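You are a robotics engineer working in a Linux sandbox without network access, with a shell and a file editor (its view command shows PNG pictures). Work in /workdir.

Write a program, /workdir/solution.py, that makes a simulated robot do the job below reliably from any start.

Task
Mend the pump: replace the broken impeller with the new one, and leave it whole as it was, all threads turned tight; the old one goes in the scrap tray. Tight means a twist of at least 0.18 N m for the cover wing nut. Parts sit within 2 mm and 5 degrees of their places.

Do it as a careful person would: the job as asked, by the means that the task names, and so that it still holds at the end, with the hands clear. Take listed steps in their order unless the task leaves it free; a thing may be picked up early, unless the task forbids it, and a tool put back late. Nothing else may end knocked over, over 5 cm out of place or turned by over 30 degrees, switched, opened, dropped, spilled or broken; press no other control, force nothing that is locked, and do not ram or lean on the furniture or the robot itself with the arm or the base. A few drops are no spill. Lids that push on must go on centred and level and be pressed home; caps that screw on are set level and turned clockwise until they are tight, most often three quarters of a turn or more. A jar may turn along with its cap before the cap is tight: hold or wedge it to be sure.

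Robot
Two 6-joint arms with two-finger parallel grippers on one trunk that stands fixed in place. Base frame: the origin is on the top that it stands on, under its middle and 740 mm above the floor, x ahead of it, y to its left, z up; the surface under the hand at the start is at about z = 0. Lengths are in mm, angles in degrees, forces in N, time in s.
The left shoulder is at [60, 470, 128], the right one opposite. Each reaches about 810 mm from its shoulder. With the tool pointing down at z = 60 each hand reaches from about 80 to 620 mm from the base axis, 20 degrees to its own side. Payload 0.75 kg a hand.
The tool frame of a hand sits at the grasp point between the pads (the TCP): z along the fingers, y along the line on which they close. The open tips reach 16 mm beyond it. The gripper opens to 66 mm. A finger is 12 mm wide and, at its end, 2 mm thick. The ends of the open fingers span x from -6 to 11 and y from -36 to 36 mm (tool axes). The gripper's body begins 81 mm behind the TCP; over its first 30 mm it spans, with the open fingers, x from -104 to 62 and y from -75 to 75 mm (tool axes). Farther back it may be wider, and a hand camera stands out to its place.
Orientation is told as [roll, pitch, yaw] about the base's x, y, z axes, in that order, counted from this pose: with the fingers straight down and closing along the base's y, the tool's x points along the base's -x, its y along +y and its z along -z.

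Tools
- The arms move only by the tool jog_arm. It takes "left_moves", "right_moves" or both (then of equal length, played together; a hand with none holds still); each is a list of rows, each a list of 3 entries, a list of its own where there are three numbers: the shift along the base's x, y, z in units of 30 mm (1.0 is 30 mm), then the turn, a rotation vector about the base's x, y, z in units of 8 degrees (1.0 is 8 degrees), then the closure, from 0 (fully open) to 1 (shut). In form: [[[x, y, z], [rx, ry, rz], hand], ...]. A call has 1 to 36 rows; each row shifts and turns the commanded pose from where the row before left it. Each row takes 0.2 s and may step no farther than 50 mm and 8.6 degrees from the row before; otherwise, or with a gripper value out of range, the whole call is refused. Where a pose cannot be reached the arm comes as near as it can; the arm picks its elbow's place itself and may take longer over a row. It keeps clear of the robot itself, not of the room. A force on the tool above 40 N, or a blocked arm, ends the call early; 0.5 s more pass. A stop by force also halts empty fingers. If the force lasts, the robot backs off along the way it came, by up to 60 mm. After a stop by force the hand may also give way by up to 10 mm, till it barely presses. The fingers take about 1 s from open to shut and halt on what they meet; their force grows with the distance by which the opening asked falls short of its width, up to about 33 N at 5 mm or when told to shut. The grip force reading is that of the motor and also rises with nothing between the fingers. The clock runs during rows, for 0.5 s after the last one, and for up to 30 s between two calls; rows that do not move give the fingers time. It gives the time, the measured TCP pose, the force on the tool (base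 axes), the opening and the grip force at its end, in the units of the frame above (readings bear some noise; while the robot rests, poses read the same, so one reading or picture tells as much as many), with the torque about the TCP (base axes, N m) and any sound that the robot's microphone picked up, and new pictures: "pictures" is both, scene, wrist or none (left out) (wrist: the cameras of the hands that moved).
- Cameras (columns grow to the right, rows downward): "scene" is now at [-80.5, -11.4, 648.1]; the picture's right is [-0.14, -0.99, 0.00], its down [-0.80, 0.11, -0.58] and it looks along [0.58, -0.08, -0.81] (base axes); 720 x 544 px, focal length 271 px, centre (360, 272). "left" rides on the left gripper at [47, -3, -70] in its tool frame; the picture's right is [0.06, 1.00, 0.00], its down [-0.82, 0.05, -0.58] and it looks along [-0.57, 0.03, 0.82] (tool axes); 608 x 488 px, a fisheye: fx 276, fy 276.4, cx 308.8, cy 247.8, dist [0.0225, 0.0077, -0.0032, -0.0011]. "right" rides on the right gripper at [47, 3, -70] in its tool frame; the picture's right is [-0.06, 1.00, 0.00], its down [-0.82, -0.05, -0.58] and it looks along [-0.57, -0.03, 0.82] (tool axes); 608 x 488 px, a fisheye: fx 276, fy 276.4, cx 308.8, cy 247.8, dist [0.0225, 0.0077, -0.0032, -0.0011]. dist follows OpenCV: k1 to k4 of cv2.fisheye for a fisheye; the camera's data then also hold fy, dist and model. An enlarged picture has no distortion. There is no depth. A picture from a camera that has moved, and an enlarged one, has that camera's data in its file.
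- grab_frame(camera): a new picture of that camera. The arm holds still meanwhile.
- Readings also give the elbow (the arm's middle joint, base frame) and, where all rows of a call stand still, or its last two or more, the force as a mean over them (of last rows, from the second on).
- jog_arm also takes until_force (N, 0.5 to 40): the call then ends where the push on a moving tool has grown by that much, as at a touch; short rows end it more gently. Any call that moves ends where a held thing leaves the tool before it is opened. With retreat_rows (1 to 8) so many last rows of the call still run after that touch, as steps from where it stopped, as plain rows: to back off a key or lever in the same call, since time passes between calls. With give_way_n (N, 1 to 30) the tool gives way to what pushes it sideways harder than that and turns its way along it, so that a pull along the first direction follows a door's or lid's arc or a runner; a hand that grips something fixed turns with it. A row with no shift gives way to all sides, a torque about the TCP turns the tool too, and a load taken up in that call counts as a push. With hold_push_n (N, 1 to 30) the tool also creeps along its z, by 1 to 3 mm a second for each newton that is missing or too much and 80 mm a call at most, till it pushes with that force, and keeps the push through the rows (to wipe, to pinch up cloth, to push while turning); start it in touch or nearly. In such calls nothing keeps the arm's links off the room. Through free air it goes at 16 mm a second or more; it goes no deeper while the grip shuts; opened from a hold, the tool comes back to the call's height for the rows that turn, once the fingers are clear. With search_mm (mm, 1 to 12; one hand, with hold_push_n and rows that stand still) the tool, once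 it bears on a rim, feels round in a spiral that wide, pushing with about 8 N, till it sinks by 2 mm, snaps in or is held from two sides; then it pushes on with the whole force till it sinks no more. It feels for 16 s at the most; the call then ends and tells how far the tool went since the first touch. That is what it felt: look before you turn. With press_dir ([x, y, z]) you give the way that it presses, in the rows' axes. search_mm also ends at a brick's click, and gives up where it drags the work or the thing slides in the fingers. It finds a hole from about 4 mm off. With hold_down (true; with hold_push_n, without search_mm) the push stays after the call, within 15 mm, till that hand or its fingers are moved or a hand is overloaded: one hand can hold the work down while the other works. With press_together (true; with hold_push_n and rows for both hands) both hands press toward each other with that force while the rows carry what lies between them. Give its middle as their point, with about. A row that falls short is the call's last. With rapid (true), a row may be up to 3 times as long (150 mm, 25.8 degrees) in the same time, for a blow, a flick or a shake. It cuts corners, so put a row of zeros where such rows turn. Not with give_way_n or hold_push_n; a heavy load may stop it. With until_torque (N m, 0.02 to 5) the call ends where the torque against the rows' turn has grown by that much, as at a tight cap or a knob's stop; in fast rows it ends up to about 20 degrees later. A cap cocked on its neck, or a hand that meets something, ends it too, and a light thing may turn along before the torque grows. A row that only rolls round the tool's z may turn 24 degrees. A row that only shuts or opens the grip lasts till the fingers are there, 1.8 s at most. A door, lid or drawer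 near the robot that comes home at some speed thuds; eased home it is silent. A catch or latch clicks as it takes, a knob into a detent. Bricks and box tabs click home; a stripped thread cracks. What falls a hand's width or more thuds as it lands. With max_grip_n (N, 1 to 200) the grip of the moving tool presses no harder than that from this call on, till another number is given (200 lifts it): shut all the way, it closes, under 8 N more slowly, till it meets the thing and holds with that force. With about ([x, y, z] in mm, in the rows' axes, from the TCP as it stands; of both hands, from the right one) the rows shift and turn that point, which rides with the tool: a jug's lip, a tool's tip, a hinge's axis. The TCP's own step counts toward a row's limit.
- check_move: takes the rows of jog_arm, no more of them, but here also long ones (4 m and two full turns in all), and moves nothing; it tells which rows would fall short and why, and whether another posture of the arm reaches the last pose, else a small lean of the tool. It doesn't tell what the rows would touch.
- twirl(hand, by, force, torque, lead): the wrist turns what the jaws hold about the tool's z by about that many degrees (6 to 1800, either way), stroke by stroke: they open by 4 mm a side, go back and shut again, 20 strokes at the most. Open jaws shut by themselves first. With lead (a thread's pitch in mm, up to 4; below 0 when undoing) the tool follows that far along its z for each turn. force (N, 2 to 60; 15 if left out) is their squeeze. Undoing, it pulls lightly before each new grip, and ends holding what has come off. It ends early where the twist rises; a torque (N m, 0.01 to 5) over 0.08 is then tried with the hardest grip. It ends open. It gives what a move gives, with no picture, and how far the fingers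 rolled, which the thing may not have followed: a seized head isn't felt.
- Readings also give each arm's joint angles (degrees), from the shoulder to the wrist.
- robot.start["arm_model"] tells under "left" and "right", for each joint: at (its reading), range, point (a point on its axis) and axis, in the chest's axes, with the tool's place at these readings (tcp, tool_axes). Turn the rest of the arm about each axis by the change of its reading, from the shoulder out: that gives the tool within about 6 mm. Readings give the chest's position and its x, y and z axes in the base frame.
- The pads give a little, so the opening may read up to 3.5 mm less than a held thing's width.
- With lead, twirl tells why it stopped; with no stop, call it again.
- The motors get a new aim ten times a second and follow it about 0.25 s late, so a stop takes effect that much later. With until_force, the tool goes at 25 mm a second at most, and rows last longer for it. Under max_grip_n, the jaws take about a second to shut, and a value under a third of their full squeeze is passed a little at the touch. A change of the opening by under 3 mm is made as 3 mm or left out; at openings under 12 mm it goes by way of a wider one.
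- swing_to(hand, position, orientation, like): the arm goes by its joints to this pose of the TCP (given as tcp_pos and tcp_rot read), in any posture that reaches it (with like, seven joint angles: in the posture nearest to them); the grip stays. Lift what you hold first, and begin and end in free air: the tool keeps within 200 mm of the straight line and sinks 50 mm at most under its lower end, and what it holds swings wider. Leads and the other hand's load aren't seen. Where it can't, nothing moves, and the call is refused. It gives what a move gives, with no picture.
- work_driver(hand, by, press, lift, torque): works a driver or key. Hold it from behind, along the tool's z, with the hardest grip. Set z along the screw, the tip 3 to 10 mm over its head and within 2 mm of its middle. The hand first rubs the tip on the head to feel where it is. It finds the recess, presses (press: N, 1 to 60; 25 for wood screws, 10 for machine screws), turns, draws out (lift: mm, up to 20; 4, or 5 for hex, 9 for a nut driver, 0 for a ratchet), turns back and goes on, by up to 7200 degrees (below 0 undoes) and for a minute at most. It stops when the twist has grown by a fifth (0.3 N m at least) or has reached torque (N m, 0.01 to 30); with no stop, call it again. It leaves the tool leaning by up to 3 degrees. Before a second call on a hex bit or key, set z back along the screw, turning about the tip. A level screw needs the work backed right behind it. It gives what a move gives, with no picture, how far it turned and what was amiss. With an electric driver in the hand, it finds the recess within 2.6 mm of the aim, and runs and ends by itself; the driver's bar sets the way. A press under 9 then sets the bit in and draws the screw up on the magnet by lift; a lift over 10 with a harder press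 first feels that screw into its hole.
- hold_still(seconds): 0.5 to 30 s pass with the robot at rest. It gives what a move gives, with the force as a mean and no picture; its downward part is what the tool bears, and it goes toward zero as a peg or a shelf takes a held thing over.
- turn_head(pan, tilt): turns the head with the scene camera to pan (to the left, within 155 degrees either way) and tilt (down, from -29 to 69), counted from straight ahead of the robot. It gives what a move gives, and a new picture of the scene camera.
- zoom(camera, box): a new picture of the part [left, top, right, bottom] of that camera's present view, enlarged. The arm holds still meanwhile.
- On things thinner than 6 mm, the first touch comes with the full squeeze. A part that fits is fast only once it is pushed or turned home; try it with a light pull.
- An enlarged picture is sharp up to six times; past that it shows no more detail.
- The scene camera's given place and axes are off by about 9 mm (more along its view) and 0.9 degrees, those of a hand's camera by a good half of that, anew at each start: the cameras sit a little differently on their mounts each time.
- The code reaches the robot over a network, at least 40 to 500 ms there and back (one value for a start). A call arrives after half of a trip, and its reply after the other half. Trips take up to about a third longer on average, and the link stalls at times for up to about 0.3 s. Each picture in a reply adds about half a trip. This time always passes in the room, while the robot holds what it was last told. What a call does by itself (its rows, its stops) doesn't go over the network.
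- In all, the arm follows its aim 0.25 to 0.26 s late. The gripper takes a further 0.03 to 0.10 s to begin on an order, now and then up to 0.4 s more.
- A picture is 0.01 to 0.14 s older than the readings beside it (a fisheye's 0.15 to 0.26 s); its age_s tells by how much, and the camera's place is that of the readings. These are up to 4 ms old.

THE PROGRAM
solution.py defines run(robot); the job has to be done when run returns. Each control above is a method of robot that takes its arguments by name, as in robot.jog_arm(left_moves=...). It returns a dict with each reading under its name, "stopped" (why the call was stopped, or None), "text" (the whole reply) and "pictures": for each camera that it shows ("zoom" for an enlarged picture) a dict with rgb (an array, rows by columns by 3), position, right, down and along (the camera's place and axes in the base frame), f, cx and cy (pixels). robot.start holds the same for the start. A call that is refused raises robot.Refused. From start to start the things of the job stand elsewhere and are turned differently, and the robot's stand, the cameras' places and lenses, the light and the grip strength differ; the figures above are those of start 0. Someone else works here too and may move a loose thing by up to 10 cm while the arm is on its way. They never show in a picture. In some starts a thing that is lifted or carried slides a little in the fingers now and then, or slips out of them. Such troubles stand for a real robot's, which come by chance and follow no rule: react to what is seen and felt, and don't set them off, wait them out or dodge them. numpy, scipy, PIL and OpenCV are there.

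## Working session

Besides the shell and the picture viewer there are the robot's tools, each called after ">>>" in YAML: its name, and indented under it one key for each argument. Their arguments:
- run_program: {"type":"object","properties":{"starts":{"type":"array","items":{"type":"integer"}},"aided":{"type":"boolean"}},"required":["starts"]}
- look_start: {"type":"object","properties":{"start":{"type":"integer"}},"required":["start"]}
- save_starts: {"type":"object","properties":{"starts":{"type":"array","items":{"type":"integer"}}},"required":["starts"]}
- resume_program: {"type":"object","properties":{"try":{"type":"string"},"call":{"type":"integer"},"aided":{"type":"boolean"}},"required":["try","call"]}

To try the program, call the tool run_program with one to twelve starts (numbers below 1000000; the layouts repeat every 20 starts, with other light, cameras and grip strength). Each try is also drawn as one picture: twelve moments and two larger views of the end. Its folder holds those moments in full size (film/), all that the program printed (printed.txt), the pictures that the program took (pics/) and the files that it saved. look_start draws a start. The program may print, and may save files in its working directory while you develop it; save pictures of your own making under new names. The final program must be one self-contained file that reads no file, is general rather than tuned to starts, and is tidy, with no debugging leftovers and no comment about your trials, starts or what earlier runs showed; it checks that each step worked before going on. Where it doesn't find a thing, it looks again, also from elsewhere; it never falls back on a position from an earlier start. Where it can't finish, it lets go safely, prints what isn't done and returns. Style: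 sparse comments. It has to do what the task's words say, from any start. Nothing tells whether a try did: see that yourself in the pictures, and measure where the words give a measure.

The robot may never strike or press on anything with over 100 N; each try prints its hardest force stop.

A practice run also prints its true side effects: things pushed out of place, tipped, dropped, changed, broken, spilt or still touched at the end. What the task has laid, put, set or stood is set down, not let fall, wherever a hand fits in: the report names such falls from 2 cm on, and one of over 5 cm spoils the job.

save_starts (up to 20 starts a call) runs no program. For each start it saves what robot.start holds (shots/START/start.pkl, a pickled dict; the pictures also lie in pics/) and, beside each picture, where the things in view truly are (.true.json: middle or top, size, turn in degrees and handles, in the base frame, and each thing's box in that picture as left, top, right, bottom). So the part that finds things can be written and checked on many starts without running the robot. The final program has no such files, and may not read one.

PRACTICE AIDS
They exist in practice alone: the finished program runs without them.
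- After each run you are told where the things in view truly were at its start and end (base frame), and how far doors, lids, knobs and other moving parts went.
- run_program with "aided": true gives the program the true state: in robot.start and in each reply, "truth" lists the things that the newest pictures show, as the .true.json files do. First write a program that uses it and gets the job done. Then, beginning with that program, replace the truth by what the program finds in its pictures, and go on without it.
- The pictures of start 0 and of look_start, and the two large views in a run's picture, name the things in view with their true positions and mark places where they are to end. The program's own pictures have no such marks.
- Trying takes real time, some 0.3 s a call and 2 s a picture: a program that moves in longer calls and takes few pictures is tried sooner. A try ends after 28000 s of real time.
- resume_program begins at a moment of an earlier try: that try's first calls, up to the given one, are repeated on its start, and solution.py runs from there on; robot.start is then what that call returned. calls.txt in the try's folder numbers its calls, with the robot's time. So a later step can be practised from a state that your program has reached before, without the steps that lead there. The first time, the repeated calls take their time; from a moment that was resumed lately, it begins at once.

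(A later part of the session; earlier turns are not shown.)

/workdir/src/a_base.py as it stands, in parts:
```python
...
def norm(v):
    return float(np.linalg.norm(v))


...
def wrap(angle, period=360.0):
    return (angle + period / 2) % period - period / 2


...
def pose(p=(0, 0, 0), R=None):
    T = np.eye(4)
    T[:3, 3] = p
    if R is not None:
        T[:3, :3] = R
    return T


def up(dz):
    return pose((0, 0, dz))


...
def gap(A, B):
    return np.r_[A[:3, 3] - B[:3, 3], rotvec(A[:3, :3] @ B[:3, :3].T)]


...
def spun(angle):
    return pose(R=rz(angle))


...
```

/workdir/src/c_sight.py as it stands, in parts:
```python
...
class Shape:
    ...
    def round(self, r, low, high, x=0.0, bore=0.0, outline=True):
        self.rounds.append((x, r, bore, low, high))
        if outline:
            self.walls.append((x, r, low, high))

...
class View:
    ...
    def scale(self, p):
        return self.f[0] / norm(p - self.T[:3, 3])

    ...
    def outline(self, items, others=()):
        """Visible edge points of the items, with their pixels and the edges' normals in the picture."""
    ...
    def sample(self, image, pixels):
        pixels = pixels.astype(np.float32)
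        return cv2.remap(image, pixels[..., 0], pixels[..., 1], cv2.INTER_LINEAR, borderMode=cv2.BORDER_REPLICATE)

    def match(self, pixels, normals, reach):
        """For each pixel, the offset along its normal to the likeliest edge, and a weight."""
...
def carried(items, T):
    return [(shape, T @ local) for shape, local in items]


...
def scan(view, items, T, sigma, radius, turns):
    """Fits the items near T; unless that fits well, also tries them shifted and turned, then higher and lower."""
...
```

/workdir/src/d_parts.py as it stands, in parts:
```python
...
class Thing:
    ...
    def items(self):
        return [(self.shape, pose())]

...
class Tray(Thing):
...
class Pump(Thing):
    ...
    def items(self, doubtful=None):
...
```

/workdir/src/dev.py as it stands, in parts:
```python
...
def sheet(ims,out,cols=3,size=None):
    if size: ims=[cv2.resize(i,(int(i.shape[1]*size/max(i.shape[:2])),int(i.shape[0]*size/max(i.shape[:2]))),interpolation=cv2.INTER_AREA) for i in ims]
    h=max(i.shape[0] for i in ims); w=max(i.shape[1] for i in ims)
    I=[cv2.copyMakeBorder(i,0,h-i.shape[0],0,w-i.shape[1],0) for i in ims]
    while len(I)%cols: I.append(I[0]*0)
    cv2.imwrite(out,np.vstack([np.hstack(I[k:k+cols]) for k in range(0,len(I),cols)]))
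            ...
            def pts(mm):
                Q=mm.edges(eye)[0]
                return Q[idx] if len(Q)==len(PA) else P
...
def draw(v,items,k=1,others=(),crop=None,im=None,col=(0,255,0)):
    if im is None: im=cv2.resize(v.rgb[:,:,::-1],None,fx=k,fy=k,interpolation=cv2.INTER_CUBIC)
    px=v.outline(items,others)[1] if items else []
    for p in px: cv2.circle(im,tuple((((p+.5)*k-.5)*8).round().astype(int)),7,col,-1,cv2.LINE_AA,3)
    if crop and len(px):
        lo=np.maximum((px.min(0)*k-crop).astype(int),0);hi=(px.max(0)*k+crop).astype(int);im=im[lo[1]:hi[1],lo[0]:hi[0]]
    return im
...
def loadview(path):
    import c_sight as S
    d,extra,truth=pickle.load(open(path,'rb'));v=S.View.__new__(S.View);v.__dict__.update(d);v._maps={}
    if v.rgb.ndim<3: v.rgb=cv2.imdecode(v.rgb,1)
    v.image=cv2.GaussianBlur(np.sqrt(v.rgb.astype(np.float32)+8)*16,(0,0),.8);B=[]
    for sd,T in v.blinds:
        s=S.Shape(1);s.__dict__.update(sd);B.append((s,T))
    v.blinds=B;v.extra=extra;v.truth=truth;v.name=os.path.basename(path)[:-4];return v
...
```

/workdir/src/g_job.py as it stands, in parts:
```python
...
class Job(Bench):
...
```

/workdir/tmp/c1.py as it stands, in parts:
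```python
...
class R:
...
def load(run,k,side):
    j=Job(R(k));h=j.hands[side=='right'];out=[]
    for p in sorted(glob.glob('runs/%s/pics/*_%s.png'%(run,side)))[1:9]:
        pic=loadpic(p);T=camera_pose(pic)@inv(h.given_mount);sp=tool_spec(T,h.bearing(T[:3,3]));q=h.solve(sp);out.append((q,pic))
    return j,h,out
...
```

```bash
cd /workdir; cat > tmp/k1.py <<'EOF'
from c1 import *
ims=[]
v=loadview('runs/046_start100/views/0008_examine.pkl');ims.append(draw(v,carried(Tray().items(),v.extra['T'])))
v=loadview('runs/046_start100/views/0456_tray.pkl');ims.append(draw(v,[(Tray.close_up,v.extra['T'])]))
j=Job(R(0))
for p in j.parts: p.local=None
v=loadview('runs/046_start110/views/0427_pump.pkl');ims.append(draw(v,carried(j.pump.items(),v.extra['T'])))
v=loadview('runs/046_start106/views/0467_part.pkl');ims.append(draw(v,carried(j.new.items(),v.extra['T'])))
sheet(ims,'tmp/a.jpg',2,800)
EOF
python3 tmp/k1.py
```

```text
(no output)
```

View /workdir/tmp/a.jpg

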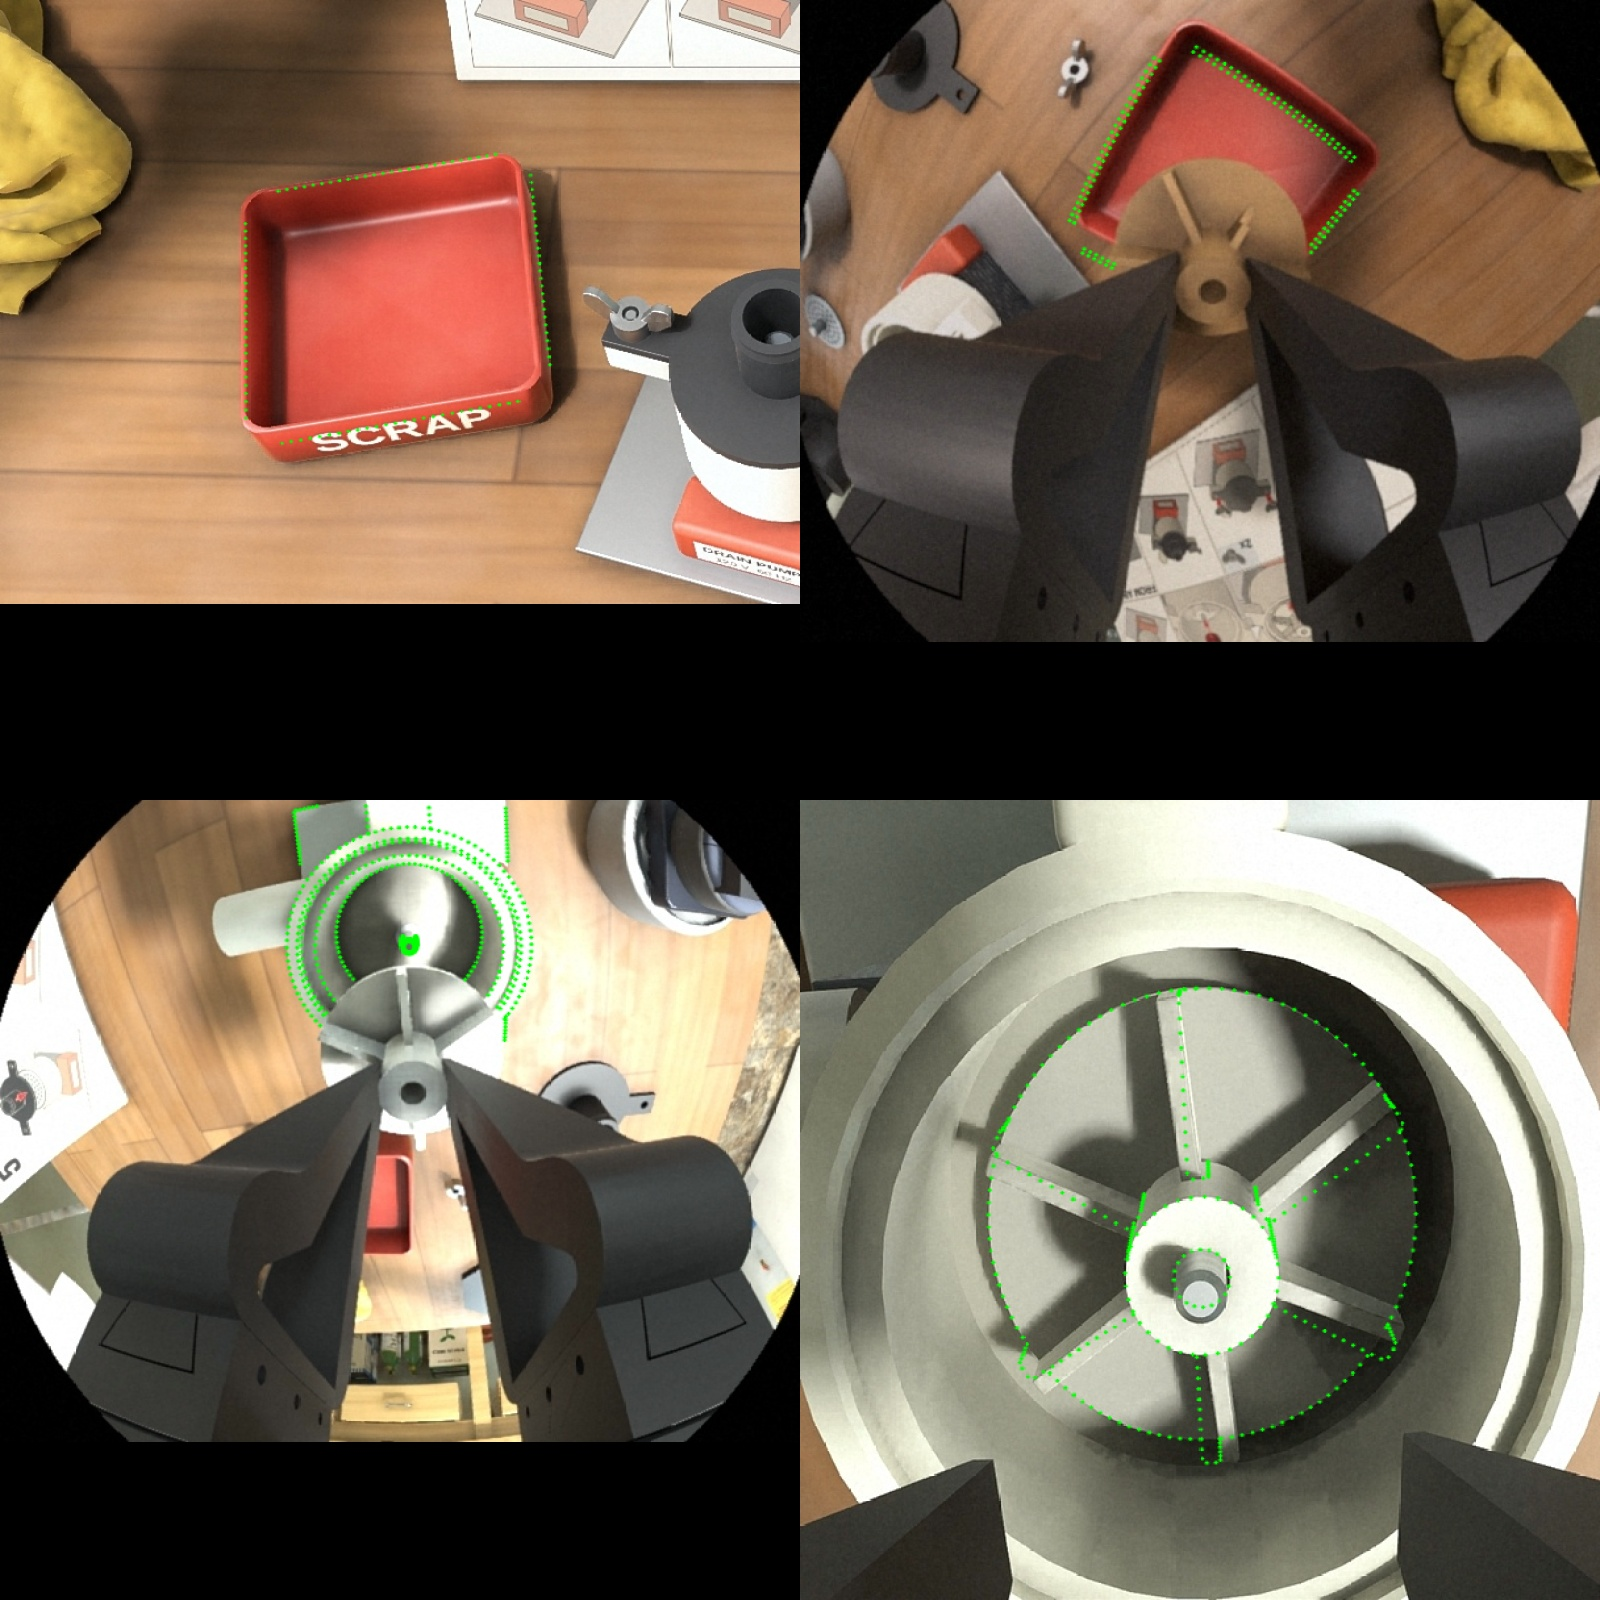

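```bash
cd /workdir; cat > tmp/k8.py <<'EOF'
from c1 import *
import re
j=Job(R(0))
def state(r,n):
    k=0
    for l in open(r+'/log.txt'):
        if 'STEP' in l and int(l[1:].split()[0])<n: k=int(l.split('STEP')[1].split()[0])
    return k
rows=[]
for r in sorted(glob.glob('runs/04[56]_*')):
    for f in sorted(glob.glob(r+'/views/*_pump.pkl')):
        e=pickle.load(open(f,'rb'))[1]
        if not .5<e['quality']<.69: continue
        n=int(f.split('/')[-1][:4]);k=state(r,n);v=loadview(f)
        for p in j.parts: p.local=None
        on={5:[j.cap,j.old],6:[j.old],7:[],8:[j.new],9:[j.new,j.cap],10:[j.screen,j.cap],4:[j.screen,j.cap]}.get(k,[j.cover])
        for p in on: p.local=p.seat
        items=carried(j.pump.items(),e['T']);pts,pix,nor=v.outline(items)
        span=max(2,.5*v.scale(pts.mean(0)));off,w=v.match(pix,nor,span);hit=(abs(off)<.45*span)&(w>0)
        c=v.sample(v.rgb,pix[:,None]+np.array([-2,0,2])[None,:,None]*nor[:,None]).astype(int)
        lo=c.min((1,2));hi=c.max((1,2))
        print(r[5:],n,k,'q %.2f own %.2f'%(e['quality'],hit.mean()),len(hit),' '.join('%d:%.2f'%(t,hit[lo<t].mean()) for t in (245,230,215)),'dark',' '.join('%d:%.2f'%(t,hit[hi>t].mean()) for t in (30,50)))
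print()
for f in ('runs/046_start106/views/0467_part.pkl','runs/045_start105/views/0485_part.pkl'):
    v=loadview(f);T=v.extra['T']
    for turns in (wrap(j.new.turns(),60),np.arange(-30,30,7.),np.arange(-30,30,5.)):
        t=time.time();a=scan(v,j.new.items(),T,(3,3,2,1.5,1.5,5),12,turns);print(round(a.quality,2),gap(a.T,T),time.time()-t)
EOF
python3 tmp/k8.py
```

```text
045_start105 516 8 q 0.64 own 0.57 1097 245:0.57 230:0.57 215:0.57 dark 30:0.57 50:0.57
045_start105 728 12 q 0.67 own 0.71 366 245:0.71 230:0.71 215:0.71 dark 30:0.71 50:0.71
045_start89 395 6 q 0.67 own 0.66 996 245:0.67 230:0.68 215:0.69 dark 30:0.66 50:0.66
045_start89 569 11 q 0.67 own 0.71 389 245:0.71 230:0.71 215:0.71 dark 30:0.71 50:0.71
045_start90 516 4 q 0.68 own 0.68 674 245:0.68 230:0.68 215:0.68 dark 30:0.68 50:0.68
045_start90 850 12 q 0.67 own 0.69 373 245:0.69 230:0.69 215:0.69 dark 30:0.69 50:0.69
045_start95 351 4 q 0.68 own 0.67 639 245:0.67 230:0.67 215:0.67 dark 30:0.67 50:0.67
045_start95 529 9 q 0.63 own 0.41 1214 245:0.41 230:0.41 215:0.41 dark 30:0.41 50:0.41
045_start95 577 11 q 0.67 own 0.67 505 245:0.67 230:0.67 215:0.67 dark 30:0.67 50:0.66
045_start95 716 12 q 0.69 own 0.69 598 245:0.69 230:0.69 215:0.69 dark 30:0.69 50:0.71
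045_start96 345 4 q 0.63 own 0.62 634 245:0.63 230:0.63 215:0.64 dark 30:0.62 50:0.62
045_start98 553 9 q 0.66 own 0.44 1269 245:0.44 230:0.44 215:0.44 dark 30:0.44 50:0.44
045_start99 504 9 q 0.69 own 0.43 1211 245:0.43 230:0.43 215:0.44 dark 30:0.43 50:0.43
045_start99 518 10 q 0.68 own 0.68 558 245:0.68 230:0.68 215:0.68 dark 30:0.68 50:0.68
046_start100 897 12 q 0.68 own 0.68 529 245:0.68 230:0.68 215:0.69 dark 30:0.68 50:0.68
046_start101 618 11 q 0.67 own 0.55 705 245:0.55 230:0.55 215:0.55 dark 30:0.55 50:0.57
046_start101 752 12 q 0.68 own 0.66 652 245:0.66 230:0.66 215:0.66 dark 30:0.66 50:0.66
046_start102 347 4 q 0.63 own 0.63 610 245:0.63 230:0.63 215:0.63 dark 30:0.63 50:0.63
046_start102 434 7 q 0.65 own 0.64 506 245:0.64 230:0.65 215:0.67 dark 30:0.64 50:0.64
046_start102 516 9 q 0.65 own 0.42 1216 245:0.42 230:0.42 215:0.42 dark 30:0.42 50:0.42
046_start102 562 11 q 0.66 own 0.65 514 245:0.65 230:0.65 215:0.65 dark 30:0.65 50:0.68
046_start102 585 11 q 0.68 own 0.68 405 245:0.68 230:0.68 215:0.68 dark 30:0.68 50:0.68
046_start102 847 12 q 0.67 own 0.68 508 245:0.68 230:0.68 215:0.68 dark 30:0.68 50:0.69
046_start103 435 7 q 0.69 own 0.69 539 245:0.69 230:0.69 215:0.69 dark 30:0.69 50:0.69
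046_start103 519 9 q 0.69 own 0.46 1204 245:0.46 230:0.46 215:0.47 dark 30:0.46 50:0.46
046_start103 755 12 q 0.68 own 0.66 628 245:0.66 230:0.66 215:0.68 dark 30:0.66 50:0.66
046_start104 858 12 q 0.66 own 0.67 516 245:0.67 230:0.67 215:0.67 dark 30:0.67 50:0.67
046_start106 735 12 q 0.69 own 0.69 398 245:0.69 230:0.69 215:0.69 dark 30:0.69 50:0.70
046_start106 759 12 q 0.66 own 0.59 617 245:0.59 230:0.59 215:0.59 dark 30:0.59 50:0.59
046_start106 875 12 q 0.61 own 0.58 606 245:0.58 230:0.58 215:0.58 dark 30:0.58 50:0.58
046_start107 350 4 q 0.67 own 0.68 623 245:0.68 230:0.69 215:0.69 dark 30:0.68 50:0.68
046_start107 531 9 q 0.65 own 0.41 1211 245:0.41 230:0.41 215:0.41 dark 30:0.41 50:0.41
046_start110 340 4 q 0.60 own 0.59 670 245:0.68 230:0.70 215:0.71 dark 30:0.59 50:0.59
046_start110 427 7 q 0.56 own 0.55 566 245:0.59 230:0.65 215:0.65 dark 30:0.55 50:0.55
046_start110 442 7 q 0.62 own 0.56 933 245:0.69 230:0.71 215:0.73 dark 30:0.56 50:0.56
046_start110 503 9 q 0.63 own 0.40 1216 245:0.46 230:0.48 215:0.50 dark 30:0.40 50:0.40
046_start110 704 12 q 0.64 own 0.61 366 245:0.67 230:0.71 215:0.71 dark 30:0.61 50:0.61
046_start110 970 12 q 0.65 own 0.63 352 245:0.67 230:0.69 215:0.70 dark 30:0.63 50:0.63
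046_start157 871 12 q 0.68 own 0.69 697 245:0.69 230:0.69 215:0.69 dark 30:0.69 50:0.70
046_start90 346 4 q 0.66 own 0.65 672 245:0.65 230:0.66 215:0.66 dark 30:0.65 50:0.65
046_start96 331 4 q 0.64 own 0.64 636 245:0.64 230:0.64 215:0.65 dark 30:0.64 50:0.64
046_start96 544 10 q 0.67 own 0.66 520 245:0.68 230:0.70 215:0.70 dark 30:0.66 50:0.66
046_start96 569 11 q 0.68 own 0.66 390 245:0.66 230:0.66 215:0.66 dark 30:0.66 50:0.66
046_start96 592 11 q 0.62 own 0.58 675 245:0.65 230:0.66 215:0.66 dark 30:0.58 50:0.58
046_start96 727 12 q 0.68 own 0.66 397 245:0.66 230:0.66 215:0.66 dark 30:0.66 50:0.67
046_start96 858 12 q 0.65 own 0.61 634 245:0.61 230:0.61 215:0.61 dark 30:0.61 50:0.61
046_start96 1000 12 q 0.63 own 0.63 406 245:0.63 230:0.65 215:0.65 dark 30:0.63 50:0.64

0.64 [-0.   -0.    0.01  0.    0.   -0.05] 0.46274614334106445
0.93 [-0.02  0.03 -0.07  0.02 -0.04  5.42] 0.16699576377868652
0.93 [-0.02  0.03 -0.07  0.02 -0.04  5.42] 0.17301464080810547
0.64 [-0.    0.    0.01  0.01  0.    0.22] 0.427074670791626
0.91 [ 0.02 -0.02 -0.07 -0.06  0.01  5.63] 0.19512939453125
0.91 [ 0.02 -0.02 -0.07 -0.06  0.01  5.63] 0.23038840293884277
```

```bash
cd /workdir; grep -h "seated new" runs/04[3456]*/log.txt | awk '{print $NF}' | tr '\n' ' '; echo; grep -h "seated lint" runs/04[3456]*/log.txt | awk '{print $NF}' | tr '\n' ' '; echo; for r in 046_start106 045_start105; do ./lg $r 0 100000 "trim |crept|examine|settled|part wing" | grep -A14 "STEP 7" | cut -c1-150; done
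```

```text
0.025755911504575124 3.2694542738345262 4.660299674565934 3.3852178272100772 2.52919565231916 27.794456893276703 0.26228273395778956 0.18625029516123703 4.897794303939449 3.1861425852119822 4.107413652934838 1.7215567912549048 2.6789554800292876 1.0857176278492489 0.25211545530501667 1.6291141656445234 0.6872873316483776 0.8462465762624447 3.8492890866065608 1.105405291852577 0.29059059257622266 2.97138027122854 1.1329645192192181 3.510752035018406 0.6355657683910181 3.944738162403496 1.1799919860928298 1.1510682836388924 0.5158026189376699 1.1225653709370285 -0.46075373592908875 2.6601104644042124 1.0512513167417978 0.37293471859029026 1.3917397691576525 0.2918584551437391 -0.0011190485416783247 
4.9171986441036495 4.928757070658463 4.882496653924591 4.873328924453702 0.0018684682735141678 0.07288151114907748 0.5922203726183 -0.2664537957467559 -0.048951713670746244 0.1396010015429141 5.695358353207396 5.7256029078905755 0.17963532532473891 1.7679912288011366 -1.017191211038238 0.17803341701007014 0.2991322002268362 0.12346524435785966 -0.009189734365591562 0.07567427235490243 -0.10025221159722264 -0.3086574563023845 0.002424687127870584 -0.05090384856097785 0.0038135053349463988 -0.13832249464769575 0.33783194344695744 0.4270456371053939 0.021317240135829252 -0.14339776114984204 0.0809871087496532 -0.17342067927054927 -0.0698001294313002 0.01706214210484802 -0.1910820864575271 0.07258143722494026 0.03685890757904531 0.10181103355238008 0.015309322185970586 -0.22816336666123505 -0.1915040255585012 -0.1178475572659039 
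[438 647] STEP 7 fit the new impeller wall 1070
[441 656] part new impeller 0.86 [1.77 4.54 2.49 0.34 -0.49 -0.25]
[446 663] grip new impeller 16.3 [-0.04 0.11 -0.29 -0.14 0.02 0.03] 0
[449 665] held new impeller 0.91 [-0.04 0.23 -0.02 -0.04 -0.53 -0.14] width 16.3
[451 670] held new impeller 0.88 [-0.06 0. 0.04 -0.07 -0.08 -0.16] width 16.3
[452 670] pump 0.77 [-0.31 0.31 0.12 -0.05 -0.12 0.02]
[460 680] approach new impeller 1 1.06 2 [0.85 0.19 28.44 -0.12 0.05 0.32] [-2.3 -5.2 -0.1]
[463 683] down [0.92 -0.38 0.18 -0.16 0.06 -0.11] [3.6 3.6 13.6]
[467 686] part new impeller 0.64 [0.02 -0.13 0.23 0.23 -0.14 -0.42]
[468 686] pump 0.8 [0.19 0.12 -0.56 0.03 -0.17 -0.07]
[468 686] seated new impeller [-0.29 0.08 0.79 -0.05 -0.26 -0.46] -0.46
[468 686] STEP 8 fit the red cap wall 1127
[470 692] part red cap 0.97 [0.25 0.51 -0.25 -0.1 -0.1 0.01]
[475 698] grip red cap 16.3 [-0.4 -0.94 -0.33 -0.4 0.21 -0.01] 0
[478 700] held red cap 0.95 [-0.23 0.34 0.52 0.09 0.5 0.17] width 16.3
[435 643] STEP 7 fit the new impeller wall 1220
[438 652] part new impeller 0.94 [1.08 1.68 2.63 0.19 -0.55 -0.18]
[443 658] grip new impeller 16.1 [0.4 -0.1 -0.7 -0.04 0.1 0.03] 0
[448 666] held new impeller 0.92 [-0.11 -0.18 0.38 0.06 -0.67 -0.24] width 16.1
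[451 670] lay new impeller [0.2 0.86 0.5 0.32 -0.23 -0.06]
[455 673] part new impeller 0.85 [-0.32 0.02 0.47 0.4 -0.17 1.05]
[458 685] part new impeller 0.92 [1.01 1.05 0.45 -0.49 0.09 0.16]
[463 692] grip new impeller 16.3 [-0.35 0.76 -0.62 0.04 -0.07 0.04] 0
[466 693] held new impeller 0.86 [0.15 -0.47 -0.18 -0.05 -0.41 -0.34] width 16.3
[468 699] held new impeller 0.87 [0.05 0.01 -0.05 0.02 -0.02 -0.06] width 16.3
[469 699] pump 0.77 [0.29 -0.16 0.51 0.11 -0.13 0.09]
[478 709] approach new impeller 1 1.17 4 [0.5 0.53 28.14 0.47 0.19 0.12] [-2.6 5. 0.1]
[481 712] down [0.06 0.05 0.44 0.3 0.12 0.1] [2. -3.3 11.7]
[485 716] part new impeller 0.64 [-0.41 0.52 0.19 -0.08 -0.05 1.08]
[486 716] pump 0.69 [0.18 0.26 -0.66 0.08 -0.07 0.03]
```

```bash
cd /workdir; grep -H -E "\] pump 0\.[0-4]" runs/0[34]*/log.txt | cut -c6-110 | sed 's/  */ /g'; cat > tmp/k9.py <<'EOF'
from c1 import *
j=Job(R(0));rng=np.random.default_rng(1);out=[]
def state(r,n):
    k=0
    for l in open(r+'/log.txt'):
        if 'STEP' in l and int(l[1:].split()[0])<n: k=int(l.split('STEP')[1].split()[0])
    return k
fs=sorted(glob.glob('runs/046_*/views/*_pump.pkl'));rng.shuffle(fs)
for f in fs[:70]:
    r=f.split('/views')[0];n=int(f.split('/')[-1][:4]);k=state(r,n);v=loadview(f);T=v.extra['T']
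    if k==9: continue
    for p in j.parts: p.local=None
    for p in {5:[j.cap,j.old],6:[j.old],7:[],8:[j.new],10:[j.screen,j.cap],4:[j.screen,j.cap]}.get(k,[j.cover]): p.local=p.seat
    for d in (22,40):
        a=rng.uniform(0,6.28);S_=pose((d*np.cos(a),d*np.sin(a),0))@T@spun(rng.uniform(-15,15))
        g=scan(v,j.pump.items(),S_,[4,4,1,.3,.3,3],14,(0,-4,4,-8,8));e=gap(g.T@up(105),T@up(105))
        out.append((g.quality,norm(e[:3]),abs(e[5]),k,v.extra['quality']))
out=np.array(out);bad=out[(out[:,1]>1.5)|(out[:,2]>1.5)];print(len(bad),len(out));print(bad[np.argsort(-bad[:,0])][:14].round(2))
EOF
python3 tmp/k9.py
```

```text
038_start57/log.txt:[569 739] pump 0.49 [-6.28 0.82 -1.1 -0.49 -0.23 -3.9 ]
040_start63/log.txt:[577 814] pump 0.21 [-1.69 -6.07 0.61 0.5 0.43 -7.71]
040_start64/log.txt:[432 571] pump 0.17 [ 7.03 9.18 0.02 0.09 -0.95 -6.76]
040_start67/log.txt:[355 536] pump 0.13 [ 2.72 -12.33 2.3 -0.08 -0.27 -3.4 ]
040_start68/log.txt:[359 485] pump 0.16 [ 0.56 0.64 -2.16 -0.78 -0.84 -0.06]
040_start69/log.txt:[803 1130] pump 0.23 [ 13.58 -11.53 -0.51 -0.34 -0.01 7.76]
040_start70/log.txt:[447 669] pump 0.18 [-3.82 -2.37 -0.42 -0.21 -0.12 0.82]
040_start71/log.txt:[566 794] pump 0.18 [12.11 10.98 -0.19 0.77 0.04 -3.88]
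040_start72/log.txt:[375 628] pump 0.16 [10.84 13.4 -0.07 0.5 -0.6 3.95]
040_start73/log.txt:[501 721] pump 0.19 [ 6.02 -9.44 -0.38 -0.07 -0.04 4.68]
040_start74/log.txt:[399 576] pump 0.13 [-14.2 -0.63 -1.67 -0.29 0.29 -1.9 ]
040_start77/log.txt:[352 659] pump 0.24 [ 1.97 12.7 1.22 0.11 -0.2 -8.17]
040_start78/log.txt:[714 955] pump 0.26 [-12.49 6.53 -0.16 -0.37 -0.43 8.03]
043_start79/log.txt:[630 1194] pump 0.43 [-0.26 0.84 -0.11 0.04 -0.18 -0.33]
043_start79/log.txt:[701 1472] pump 0.46 [ 0.2 -0.18 -0.14 0.05 -0.15 -0.04]
043_start79/log.txt:[969 2470] pump 0.21 [ 0.02 0.71 -2.23 -0.78 -0.81 -0.47]
043_start79/log.txt:[1314 3717] pump 0.44 [-11.36 4.03 0.27 -0.65 -0.24 7.62]
043_start79/log.txt:[1611 4862] pump 0.15 [-0.96 0.76 -1.5 -0.06 0.45 1.62]
045_start96/log.txt:[535 940] pump 0.21 [-4.77 13.94 0.13 -0.09 0.23 2.75]
045_start96/log.txt:[557 978] pump 0.34 [-0.86 0.69 -2.52 -1.79 0.02 -0.45]
045_start96/log.txt:[569 1002] pump 0.32 [-2.47 -0.22 0.41 -0.15 -0.31 -3.07]
122 128
[[ 0.54  0.33  6.68  6.    0.79]
 [ 0.52  3.16  1.84 12.    0.79]
 [ 0.52  4.5   0.07 12.    0.73]
 [ 0.51  6.74  0.53 12.    0.67]
 [ 0.47  2.73  2.31 12.    0.79]
 [ 0.45  6.62  3.45  7.    0.78]
 [ 0.44  6.37  1.17  7.    0.87]
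 [ 0.43  3.6   3.39 10.    0.74]
 [ 0.43  6.14  5.97  5.    0.78]
 [ 0.42  6.31  5.91  7.    0.78]
 [ 0.41  6.18  5.88  5.    0.8 ]
 [ 0.41  2.85  0.33  8.    0.81]
 [ 0.41  7.23  2.75  7.    0.77]
 [ 0.4   5.45  4.61  5.    0.84]]
```

```bash
cd /workdir && ls && wc -l src/*.py && cat mk.sh build.sh
```

```text
b.sh
build.sh
lg
mk.sh
old
pics
runs
shots
solution.py
src
start0
tmp
   111 src/a_base.py
   239 src/b_arm.py
   284 src/c_sight.py
   222 src/d_parts.py
    94 src/dev.py
   232 src/e_hand.py
   230 src/f_find.py
   510 src/g_job.py
    21 src/kin0.py
   104 src/vis0.py
    69 src/x_dev.py
    20 src/y_run.py
  2136 total
#!/bin/bash
# mk.sh [resume checkpoint|-] [until] [tries] [finish] [extra file]
cd /workdir; R=${1:--}; [ "$R" = - ] && R=None || R="'/workdir/runs/$R'"
echo "RESUME, UNTIL, TRIES, FINISH = $R, ${2:-99}, ${3:-5}, ${4:-1}" > tmp/cfg.py
./build.sh src/a_base.py src/b_arm.py src/c_sight.py src/d_parts.py src/e_hand.py src/f_find.py src/g_job.py src/x_dev.py tmp/cfg.py src/y_run.py $5; python3 -c "import solution" && python3 -m pyflakes solution.py 2>/dev/null | head
#!/bin/bash
# usage: build.sh files... -> solution.py
cat "$@" | grep -v '^from [a-z0-9_]* import \*' > /workdir/solution.py
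```

```bash
cd /workdir && cat src/a_base.py src/b_arm.py
```

```text
import itertools
import time

import cv2
import numpy as np
from scipy.optimize import least_squares
from scipy.spatial import ConvexHull
from scipy.spatial.transform import Rotation as Rot

DOWN = np.diag([-1.0, 1.0, -1.0])
JOINTS = [0, 1, 3, 4, 5, 6]
FAIR, GOOD, CLEAR, SURE = 0.5, 0.55, 0.75, 0.8
NARROW, WIDE = (3, 2, 1.2, 0.8, 0.5), (7, 4.5, 3, 2, 1.2, 0.8, 0.5)
PICTURE_AGE = 0.35


class Failed(Exception):
    pass


class Stopped(Failed):
    pass


def norm(v):
    return float(np.linalg.norm(v))


def unit(v):
    return np.asarray(v, float) / (norm(v) + 1e-12)


def wrap(angle, period=360.0):
    return (angle + period / 2) % period - period / 2


def rot(vector):
    return cv2.Rodrigues(np.radians(np.asarray(vector, float)))[0]


def rotvec(R):
    return Rot.from_matrix(R).as_rotvec(degrees=True)


def rz(angle):
    return rot([0, 0, angle])


def turn_onto(a, b):
    axis = np.cross(unit(a), unit(b))
    return rot(unit(axis) * np.degrees(np.arctan2(norm(axis), unit(a) @ unit(b))))


def pose(p=(0, 0, 0), R=None):
    T = np.eye(4)
    T[:3, 3] = p
    if R is not None:
        T[:3, :3] = R
    return T


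def up(dz):
    return pose((0, 0, dz))


def inv(T):
    return pose(-T[:3, :3].T @ T[:3, 3], T[:3, :3].T)


def apply(T, points):
    return np.asarray(points, float) @ T[:3, :3].T + T[:3, 3]


def nudge(x):
    return pose(x[:3], rot(x[3:]))


def gap(A, B):
    return np.r_[A[:3, 3] - B[:3, 3], rotvec(A[:3, :3] @ B[:3, :3].T)]


def heading(T):
    return float(np.degrees(np.arctan2(T[1, 0] - T[0, 1], T[0, 0] + T[1, 1])))


def lean(T):
    return float(np.degrees(np.arccos(np.clip(T[2, 2], -1, 1))))


def upright(p, yaw=0.0):
    return pose(p, rz(yaw))


def spun(angle):
    return pose(R=rz(angle))


def levelled(T, pivot=0.0):
    """The same pose without its lean, which is taken out about a point on its axis."""
    return upright(apply(T, [0, 0, pivot]) - [0, 0, pivot], heading(T))


def on_table(T):
    return upright(T[:3, 3] * [1, 1, 0], heading(T))


def nearest_rotation(M):
    u, _, v = np.linalg.svd(M)
    return u @ v


from a_base import *

class Chain:
    def __init__(self, model, chest):
        self.at = np.array(model['at'])[JOINTS]
        self.points = np.array(model['point'])[JOINTS] + chest
        self.axes = np.array([unit(model['axis'][j]) for j in JOINTS])
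        self.home = pose(np.array(model['tcp']) + chest, nearest_rotation(np.array(model['tool_axes']).T))

    def walk(self, q):
        T, axes, points = np.eye(4), [], []
        for axis, point, angle in zip(self.axes, self.points, q - self.at):
            axes.append(T[:3, :3] @ axis)
            points.append(apply(T, point))
            R = rot(axis * angle)
            T = T @ pose(point - R @ point, R)
        return T @ self.home, np.array(axes), np.array(points)

    def forward(self, q):
        return self.walk(q)[0]

    def jacobian(self, q, tip=(0, 0, 0)):
        T, axes, points = self.walk(q)
        return np.vstack([np.radians(np.cross(axes, apply(T, tip) - points).T), axes.T])

    def inverse(self, T, q):
        q, weight = np.array(q, float), np.array([1, 1, 1, 5, 5, 5.0])
        for _ in range(40):
            J = self.jacobian(q) * weight[:, None]
            step = np.linalg.solve(J.T @ J + 0.005 * np.eye(6), J.T @ (weight * gap(T, self.forward(q))))
            q += step * min(1, 20 / (np.abs(step).max() + 1e-9))
            if np.abs(step).max() < 2e-3:
                break
        return q


def tool_pose(spec):
    """A spec is [x, y, z, lean about x, lean about y, yaw]; its yaw counts whole turns."""
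    return pose(spec[:3], rot([spec[3], spec[4], 0]) @ rz(spec[5]) @ DOWN)


def tool_spec(T, near_yaw):
    tilt = turn_onto([0, 0, -1], T[:3, 2])
    yaw = heading(tilt.T @ T[:3, :3] @ DOWN)
    return np.r_[T[:3, 3], rotvec(tilt)[:2], near_yaw + wrap(yaw - near_yaw)]


def above(spec, height):
    return np.r_[spec[:2], spec[2] + height, spec[3:]]


class Arm:
    """One arm, driven by joint angles with its sag and friction fed forward."""

    JITTER = np.array([0.06, 0.12, 0.15, 0.11, 0.17, 0.14])
    STIFFNESS = np.array([2.3, 3.8, 6.4, 0.9, 1.5, 0.3])
    REACH = 601.0
    ROLL = 168.0

    def __init__(self, link, side):
        self.link, self.side = link, side
        start = link.robot.start
        self.chain = Chain(start['arm_model'][side], np.array([0, 0, round(start['chest position'][2])]))
        self.sign = np.sign(self.chain.axes[0, 2])
        self.shoulder = self.chain.points[1]
        self.offsets, self.base = np.zeros(6), np.zeros(3)
        self.read(start)
        self.aim, self.opening = None, 66
        self.extra_sag, self.extra_friction = np.zeros(6), np.zeros(6)

    def read(self, reply):
        """Takes in the readings; the rounded joint angles are refined by the tool's pose."""
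        R = Rot.from_euler('xyz', reply[self.side + '_tcp_rot'], degrees=True).as_matrix()
        q, weight = np.array(reply[self.side + '_joint angles'])[JOINTS], np.array([10, 10, 10, 25, 25, 25.0])
        J = self.chain.jacobian(q) * weight[:, None]
        error = weight * gap(pose(reply[self.side + '_tcp_pos'], R @ DOWN), self.chain.forward(q))
        self.q = q + np.linalg.solve(J.T @ J + 400 * np.eye(6), J.T @ error)
        self.width = reply[self.side + '_gripper_width']
        self.force = np.array(reply.get(self.side + '_mean force', reply[self.side + '_ft_force']))
        self.moment = np.array(reply[self.side + '_moment'])

    def tool(self, q=None):
        return pose(self.base) @ self.chain.forward((self.q if q is None else q) + self.offsets)

    def spec(self, q=None):
        q = self.q if q is None else q
        return tool_spec(self.tool(q), self.sign * (q[0] - q[5]))

    def bearing(self, p):
        """The yaw at which the wrist's roll is in the middle of its range, with the tool over p."""
        d = np.asarray(p)[:2] - (self.shoulder + self.base)[:2]
        return float(np.degrees(np.arctan2(d[1], d[0])))

    def stretch(self, spec):
        T = tool_pose(spec)
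        wrist = self.chain.walk(self.q)[2][4]
        return norm(apply(T, [0, 0, -norm(wrist - self.chain.forward(self.q)[:3, 3])]) - self.base - self.shoulder)

    def solve(self, spec, seed=None):
        seed = np.array(self.q if seed is None else seed)
        seed[0] = self.sign * self.bearing(spec)
        seed[5] = seed[0] - self.sign * spec[5]
        seed[2] = max(seed[2], 30)
        return self.chain.inverse(pose(-self.base) @ tool_pose(spec), seed + self.offsets) - self.offsets

    def reaches(self, spec, margin=0.0):
        if self.stretch(spec) > 612:
            return False
        q = self.solve(spec)
        points = self.chain.walk(q)[2]
        return (norm(gap(self.tool(q), tool_pose(spec))) < 0.3 and norm(points[4] - points[1]) < self.REACH - margin
                and q[2] > 12 and abs(q[5]) < self.ROLL + 3 and -100 < q[4] < 123 and -95 < q[1] < 66)

    def within_reach(self, spec):
        """The same place, with the tool leaning outward as far as the arm's length asks for."""
        out = rz(self.bearing(spec)) @ [0, -1, 0]
        for angle in range(0, 41, 2):
            leaning = np.asarray(spec, float) + np.r_[0, 0, 0, angle * out[:2], 0]
            if self.stretch(leaning) < self.REACH:
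                return leaning
        raise Failed('the %s arm does not reach that far' % self.side)

    def aim_for(self, q, sense=0.0):
        """The joints' aims at which the arm comes to rest at q; sense is the way in which each joint goes there."""
        T, _, points = self.chain.walk(q)
        elbow, wrist, tip = ([points[2], points[4], T[:3, 3]] - points[1]) @ rz(self.sign * q[0])[:, 0] / 1000
        sag = [0, -0.78 * elbow - 1.78 * wrist - 0.71 * tip, -0.38, 0, 0.8 * (wrist - tip), 0]
        friction = [0.18, 0.47 + 1.54 * wrist, 0.45, 0.17, 0.22, 0.2]
        return q + sag + self.extra_sag + sense * (friction + self.extra_friction)

    def order(self, name, aim, **arguments):
        self.aim = None
        stopped = self.link.call(name, **arguments)['stopped']
        if stopped:
            raise Stopped(stopped)
        self.aim = aim

    def jump(self, aims):
        T = self.chain.forward(aims)
        self.order('swing_to', T, hand=self.side, position=T[:3, 3].tolist(), like=np.insert(aims, 2, 0).tolist(),
                   orientation=Rot.from_matrix(T[:3, :3] @ DOWN).as_euler('xyz', degrees=True).tolist())

    def play(self, poses):
        """Sends the poses as rows."""
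        if self.aim is None:
            self.ease()
        poses = [self.aim] + poses
        steps = [gap(B, A) for A, B in zip(poses, poses[1:])] + [np.zeros(6)]
        rows = [[(d[:3] / 30).tolist(), (d[3:] / 8).tolist(), max(0.0, 1 - float(self.opening) / 66)] for d in steps]
        for k in range(0, len(rows), 36):
            self.order('jog_arm', poses[:k + 37][-1], **{self.side + '_moves': rows[k:k + 36]},
                       rapid=len(rows) > 1, pictures='none')

    def jaws(self, width):
        self.opening = width
        self.play([])

    def go(self, *specs):
        """A quick, rough move along straight lines."""
        here, q, poses = self.spec(), self.q, []
        for spec in specs:
            d = spec - here
            n = int(max(norm(d[:3]) / 28, norm(d[3:]) / 18)) + 1
            for k in range(1, n + 1):
                last, q = q, self.solve(here + d * k / n, q)
                poses.append(self.chain.forward(self.aim_for(q, np.clip(5 * (q - last), -1, 1))))
            here = here + d
        self.play(poses + poses[-1:])

    def shift(self, q, learn=False):
        """An exact move by the joints; those with nowhere to go rest in the middle of their friction."""
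        sense = np.sign(q - self.q) * (np.abs(q - self.q) > 0.02)
        before = self.q
        self.jump(self.aim_for(q, sense))
        if learn:
            note('trim', q - before, self.q - q, self.extra_sag[1:3], self.extra_friction[1:3])
            short = 0.1 * np.clip(q - self.q, -0.4, 0.4)
            self.extra_sag += short * np.abs(sense)
            self.extra_friction += short * sense

    def move(self, spec):
        self.shift(self.solve(self.within_reach(spec)))

    def glide(self, spec):
        """An exact and straight move: the friction is taken up first, so that all joints start together."""
        here, spec, sense = self.spec(), self.within_reach(spec), np.zeros(6)
        n = int(norm(spec[:3] - here[:3]) / 20) + 1
        for k in range(1, n + 1):
            q = self.solve(here + (spec - here) * k / n)
            last, sense = sense, np.clip(5 * (q - self.q), -1, 1)
            if np.abs(sense - last)[1:3].max() > 0.8:
                self.jump(self.aim_for(self.q, 0.8 * sense))
            self.jump(self.aim_for(q, sense))

    def hinged(self, q, height):
        """The joint angles at which the shoulder alone has raised the tool by this height."""
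        return q + np.eye(6)[1] * height / self.chain.jacobian(q + self.offsets)[2, 1]

    def settle(self, spec, tip=(0, 0, 0), within=(0.4, 1.0, 0.7, 1.0), tries=10):
        """Trims the pose with as few joints as help; within: sideways, height, lean, yaw."""
        goal = tool_pose(spec) @ pose(tip)
        scale, astray = np.array(within, float)[[0, 0, 1, 2, 2, 3]], 0
        for k in range(tries + 1):
            e = gap(goal, self.tool() @ pose(tip)) / scale
            miss = max(norm(e[:2]), abs(e[2]), norm(e[3:5]), abs(e[5]))
            astray += norm(e[:3] * scale[:3]) > 5
            if astray > 3:
                raise Failed('the %s arm is held back' % self.side)
            if miss < 1 + 0.06 * k or k == tries:
                self.trims = k
                note('settled', k, e * scale)
                return miss
            J = self.chain.jacobian(self.q + self.offsets, tip) / scale[:, None]
            noise = ((J * self.JITTER) ** 2).sum(0)
            best, step = np.inf, None
            for use in itertools.product((False, True), repeat=6):
                use = np.array(use)
                if use.any():
                    x = np.zeros(6)
                    x[use] = np.linalg.solve(J[:, use].T @ J[:, use] + 0.004 * np.eye(use.sum()), J[:, use].T @ e)
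                    cost = ((e - J @ x) ** 2).sum() + noise[use].sum() + 0.004 * x @ x
                    if cost < best:
                        best, step = cost, x
            self.shift(self.q + step, learn=True)

    def bear(self, force, turn=0.0, tip=(0, 0, 0)):
        """Pulls up with this force (presses down if it is negative) and turns the last joint, counter-clockwise seen
        from above. Returns the share by which the tool has yielded, 1 being as far as in free air."""
        lever, height = np.degrees(self.chain.jacobian(self.q + self.offsets, tip)[2]) / 1000, self.spec()[2]
        effort, spin = force * lever / self.STIFFNESS, np.r_[np.zeros(5), -self.sign * turn]
        self.jump(self.aim_for(self.q + spin, np.clip(10 * lever * np.sign(force) + spin, -1, 1)) + effort)
        return (self.spec()[2] - height) / (1000 * np.radians(lever) @ effort) if force else 0.0

    def roll(self, turn):
        self.bear(0, turn)

    def ease(self):
        self.bear(0)
```

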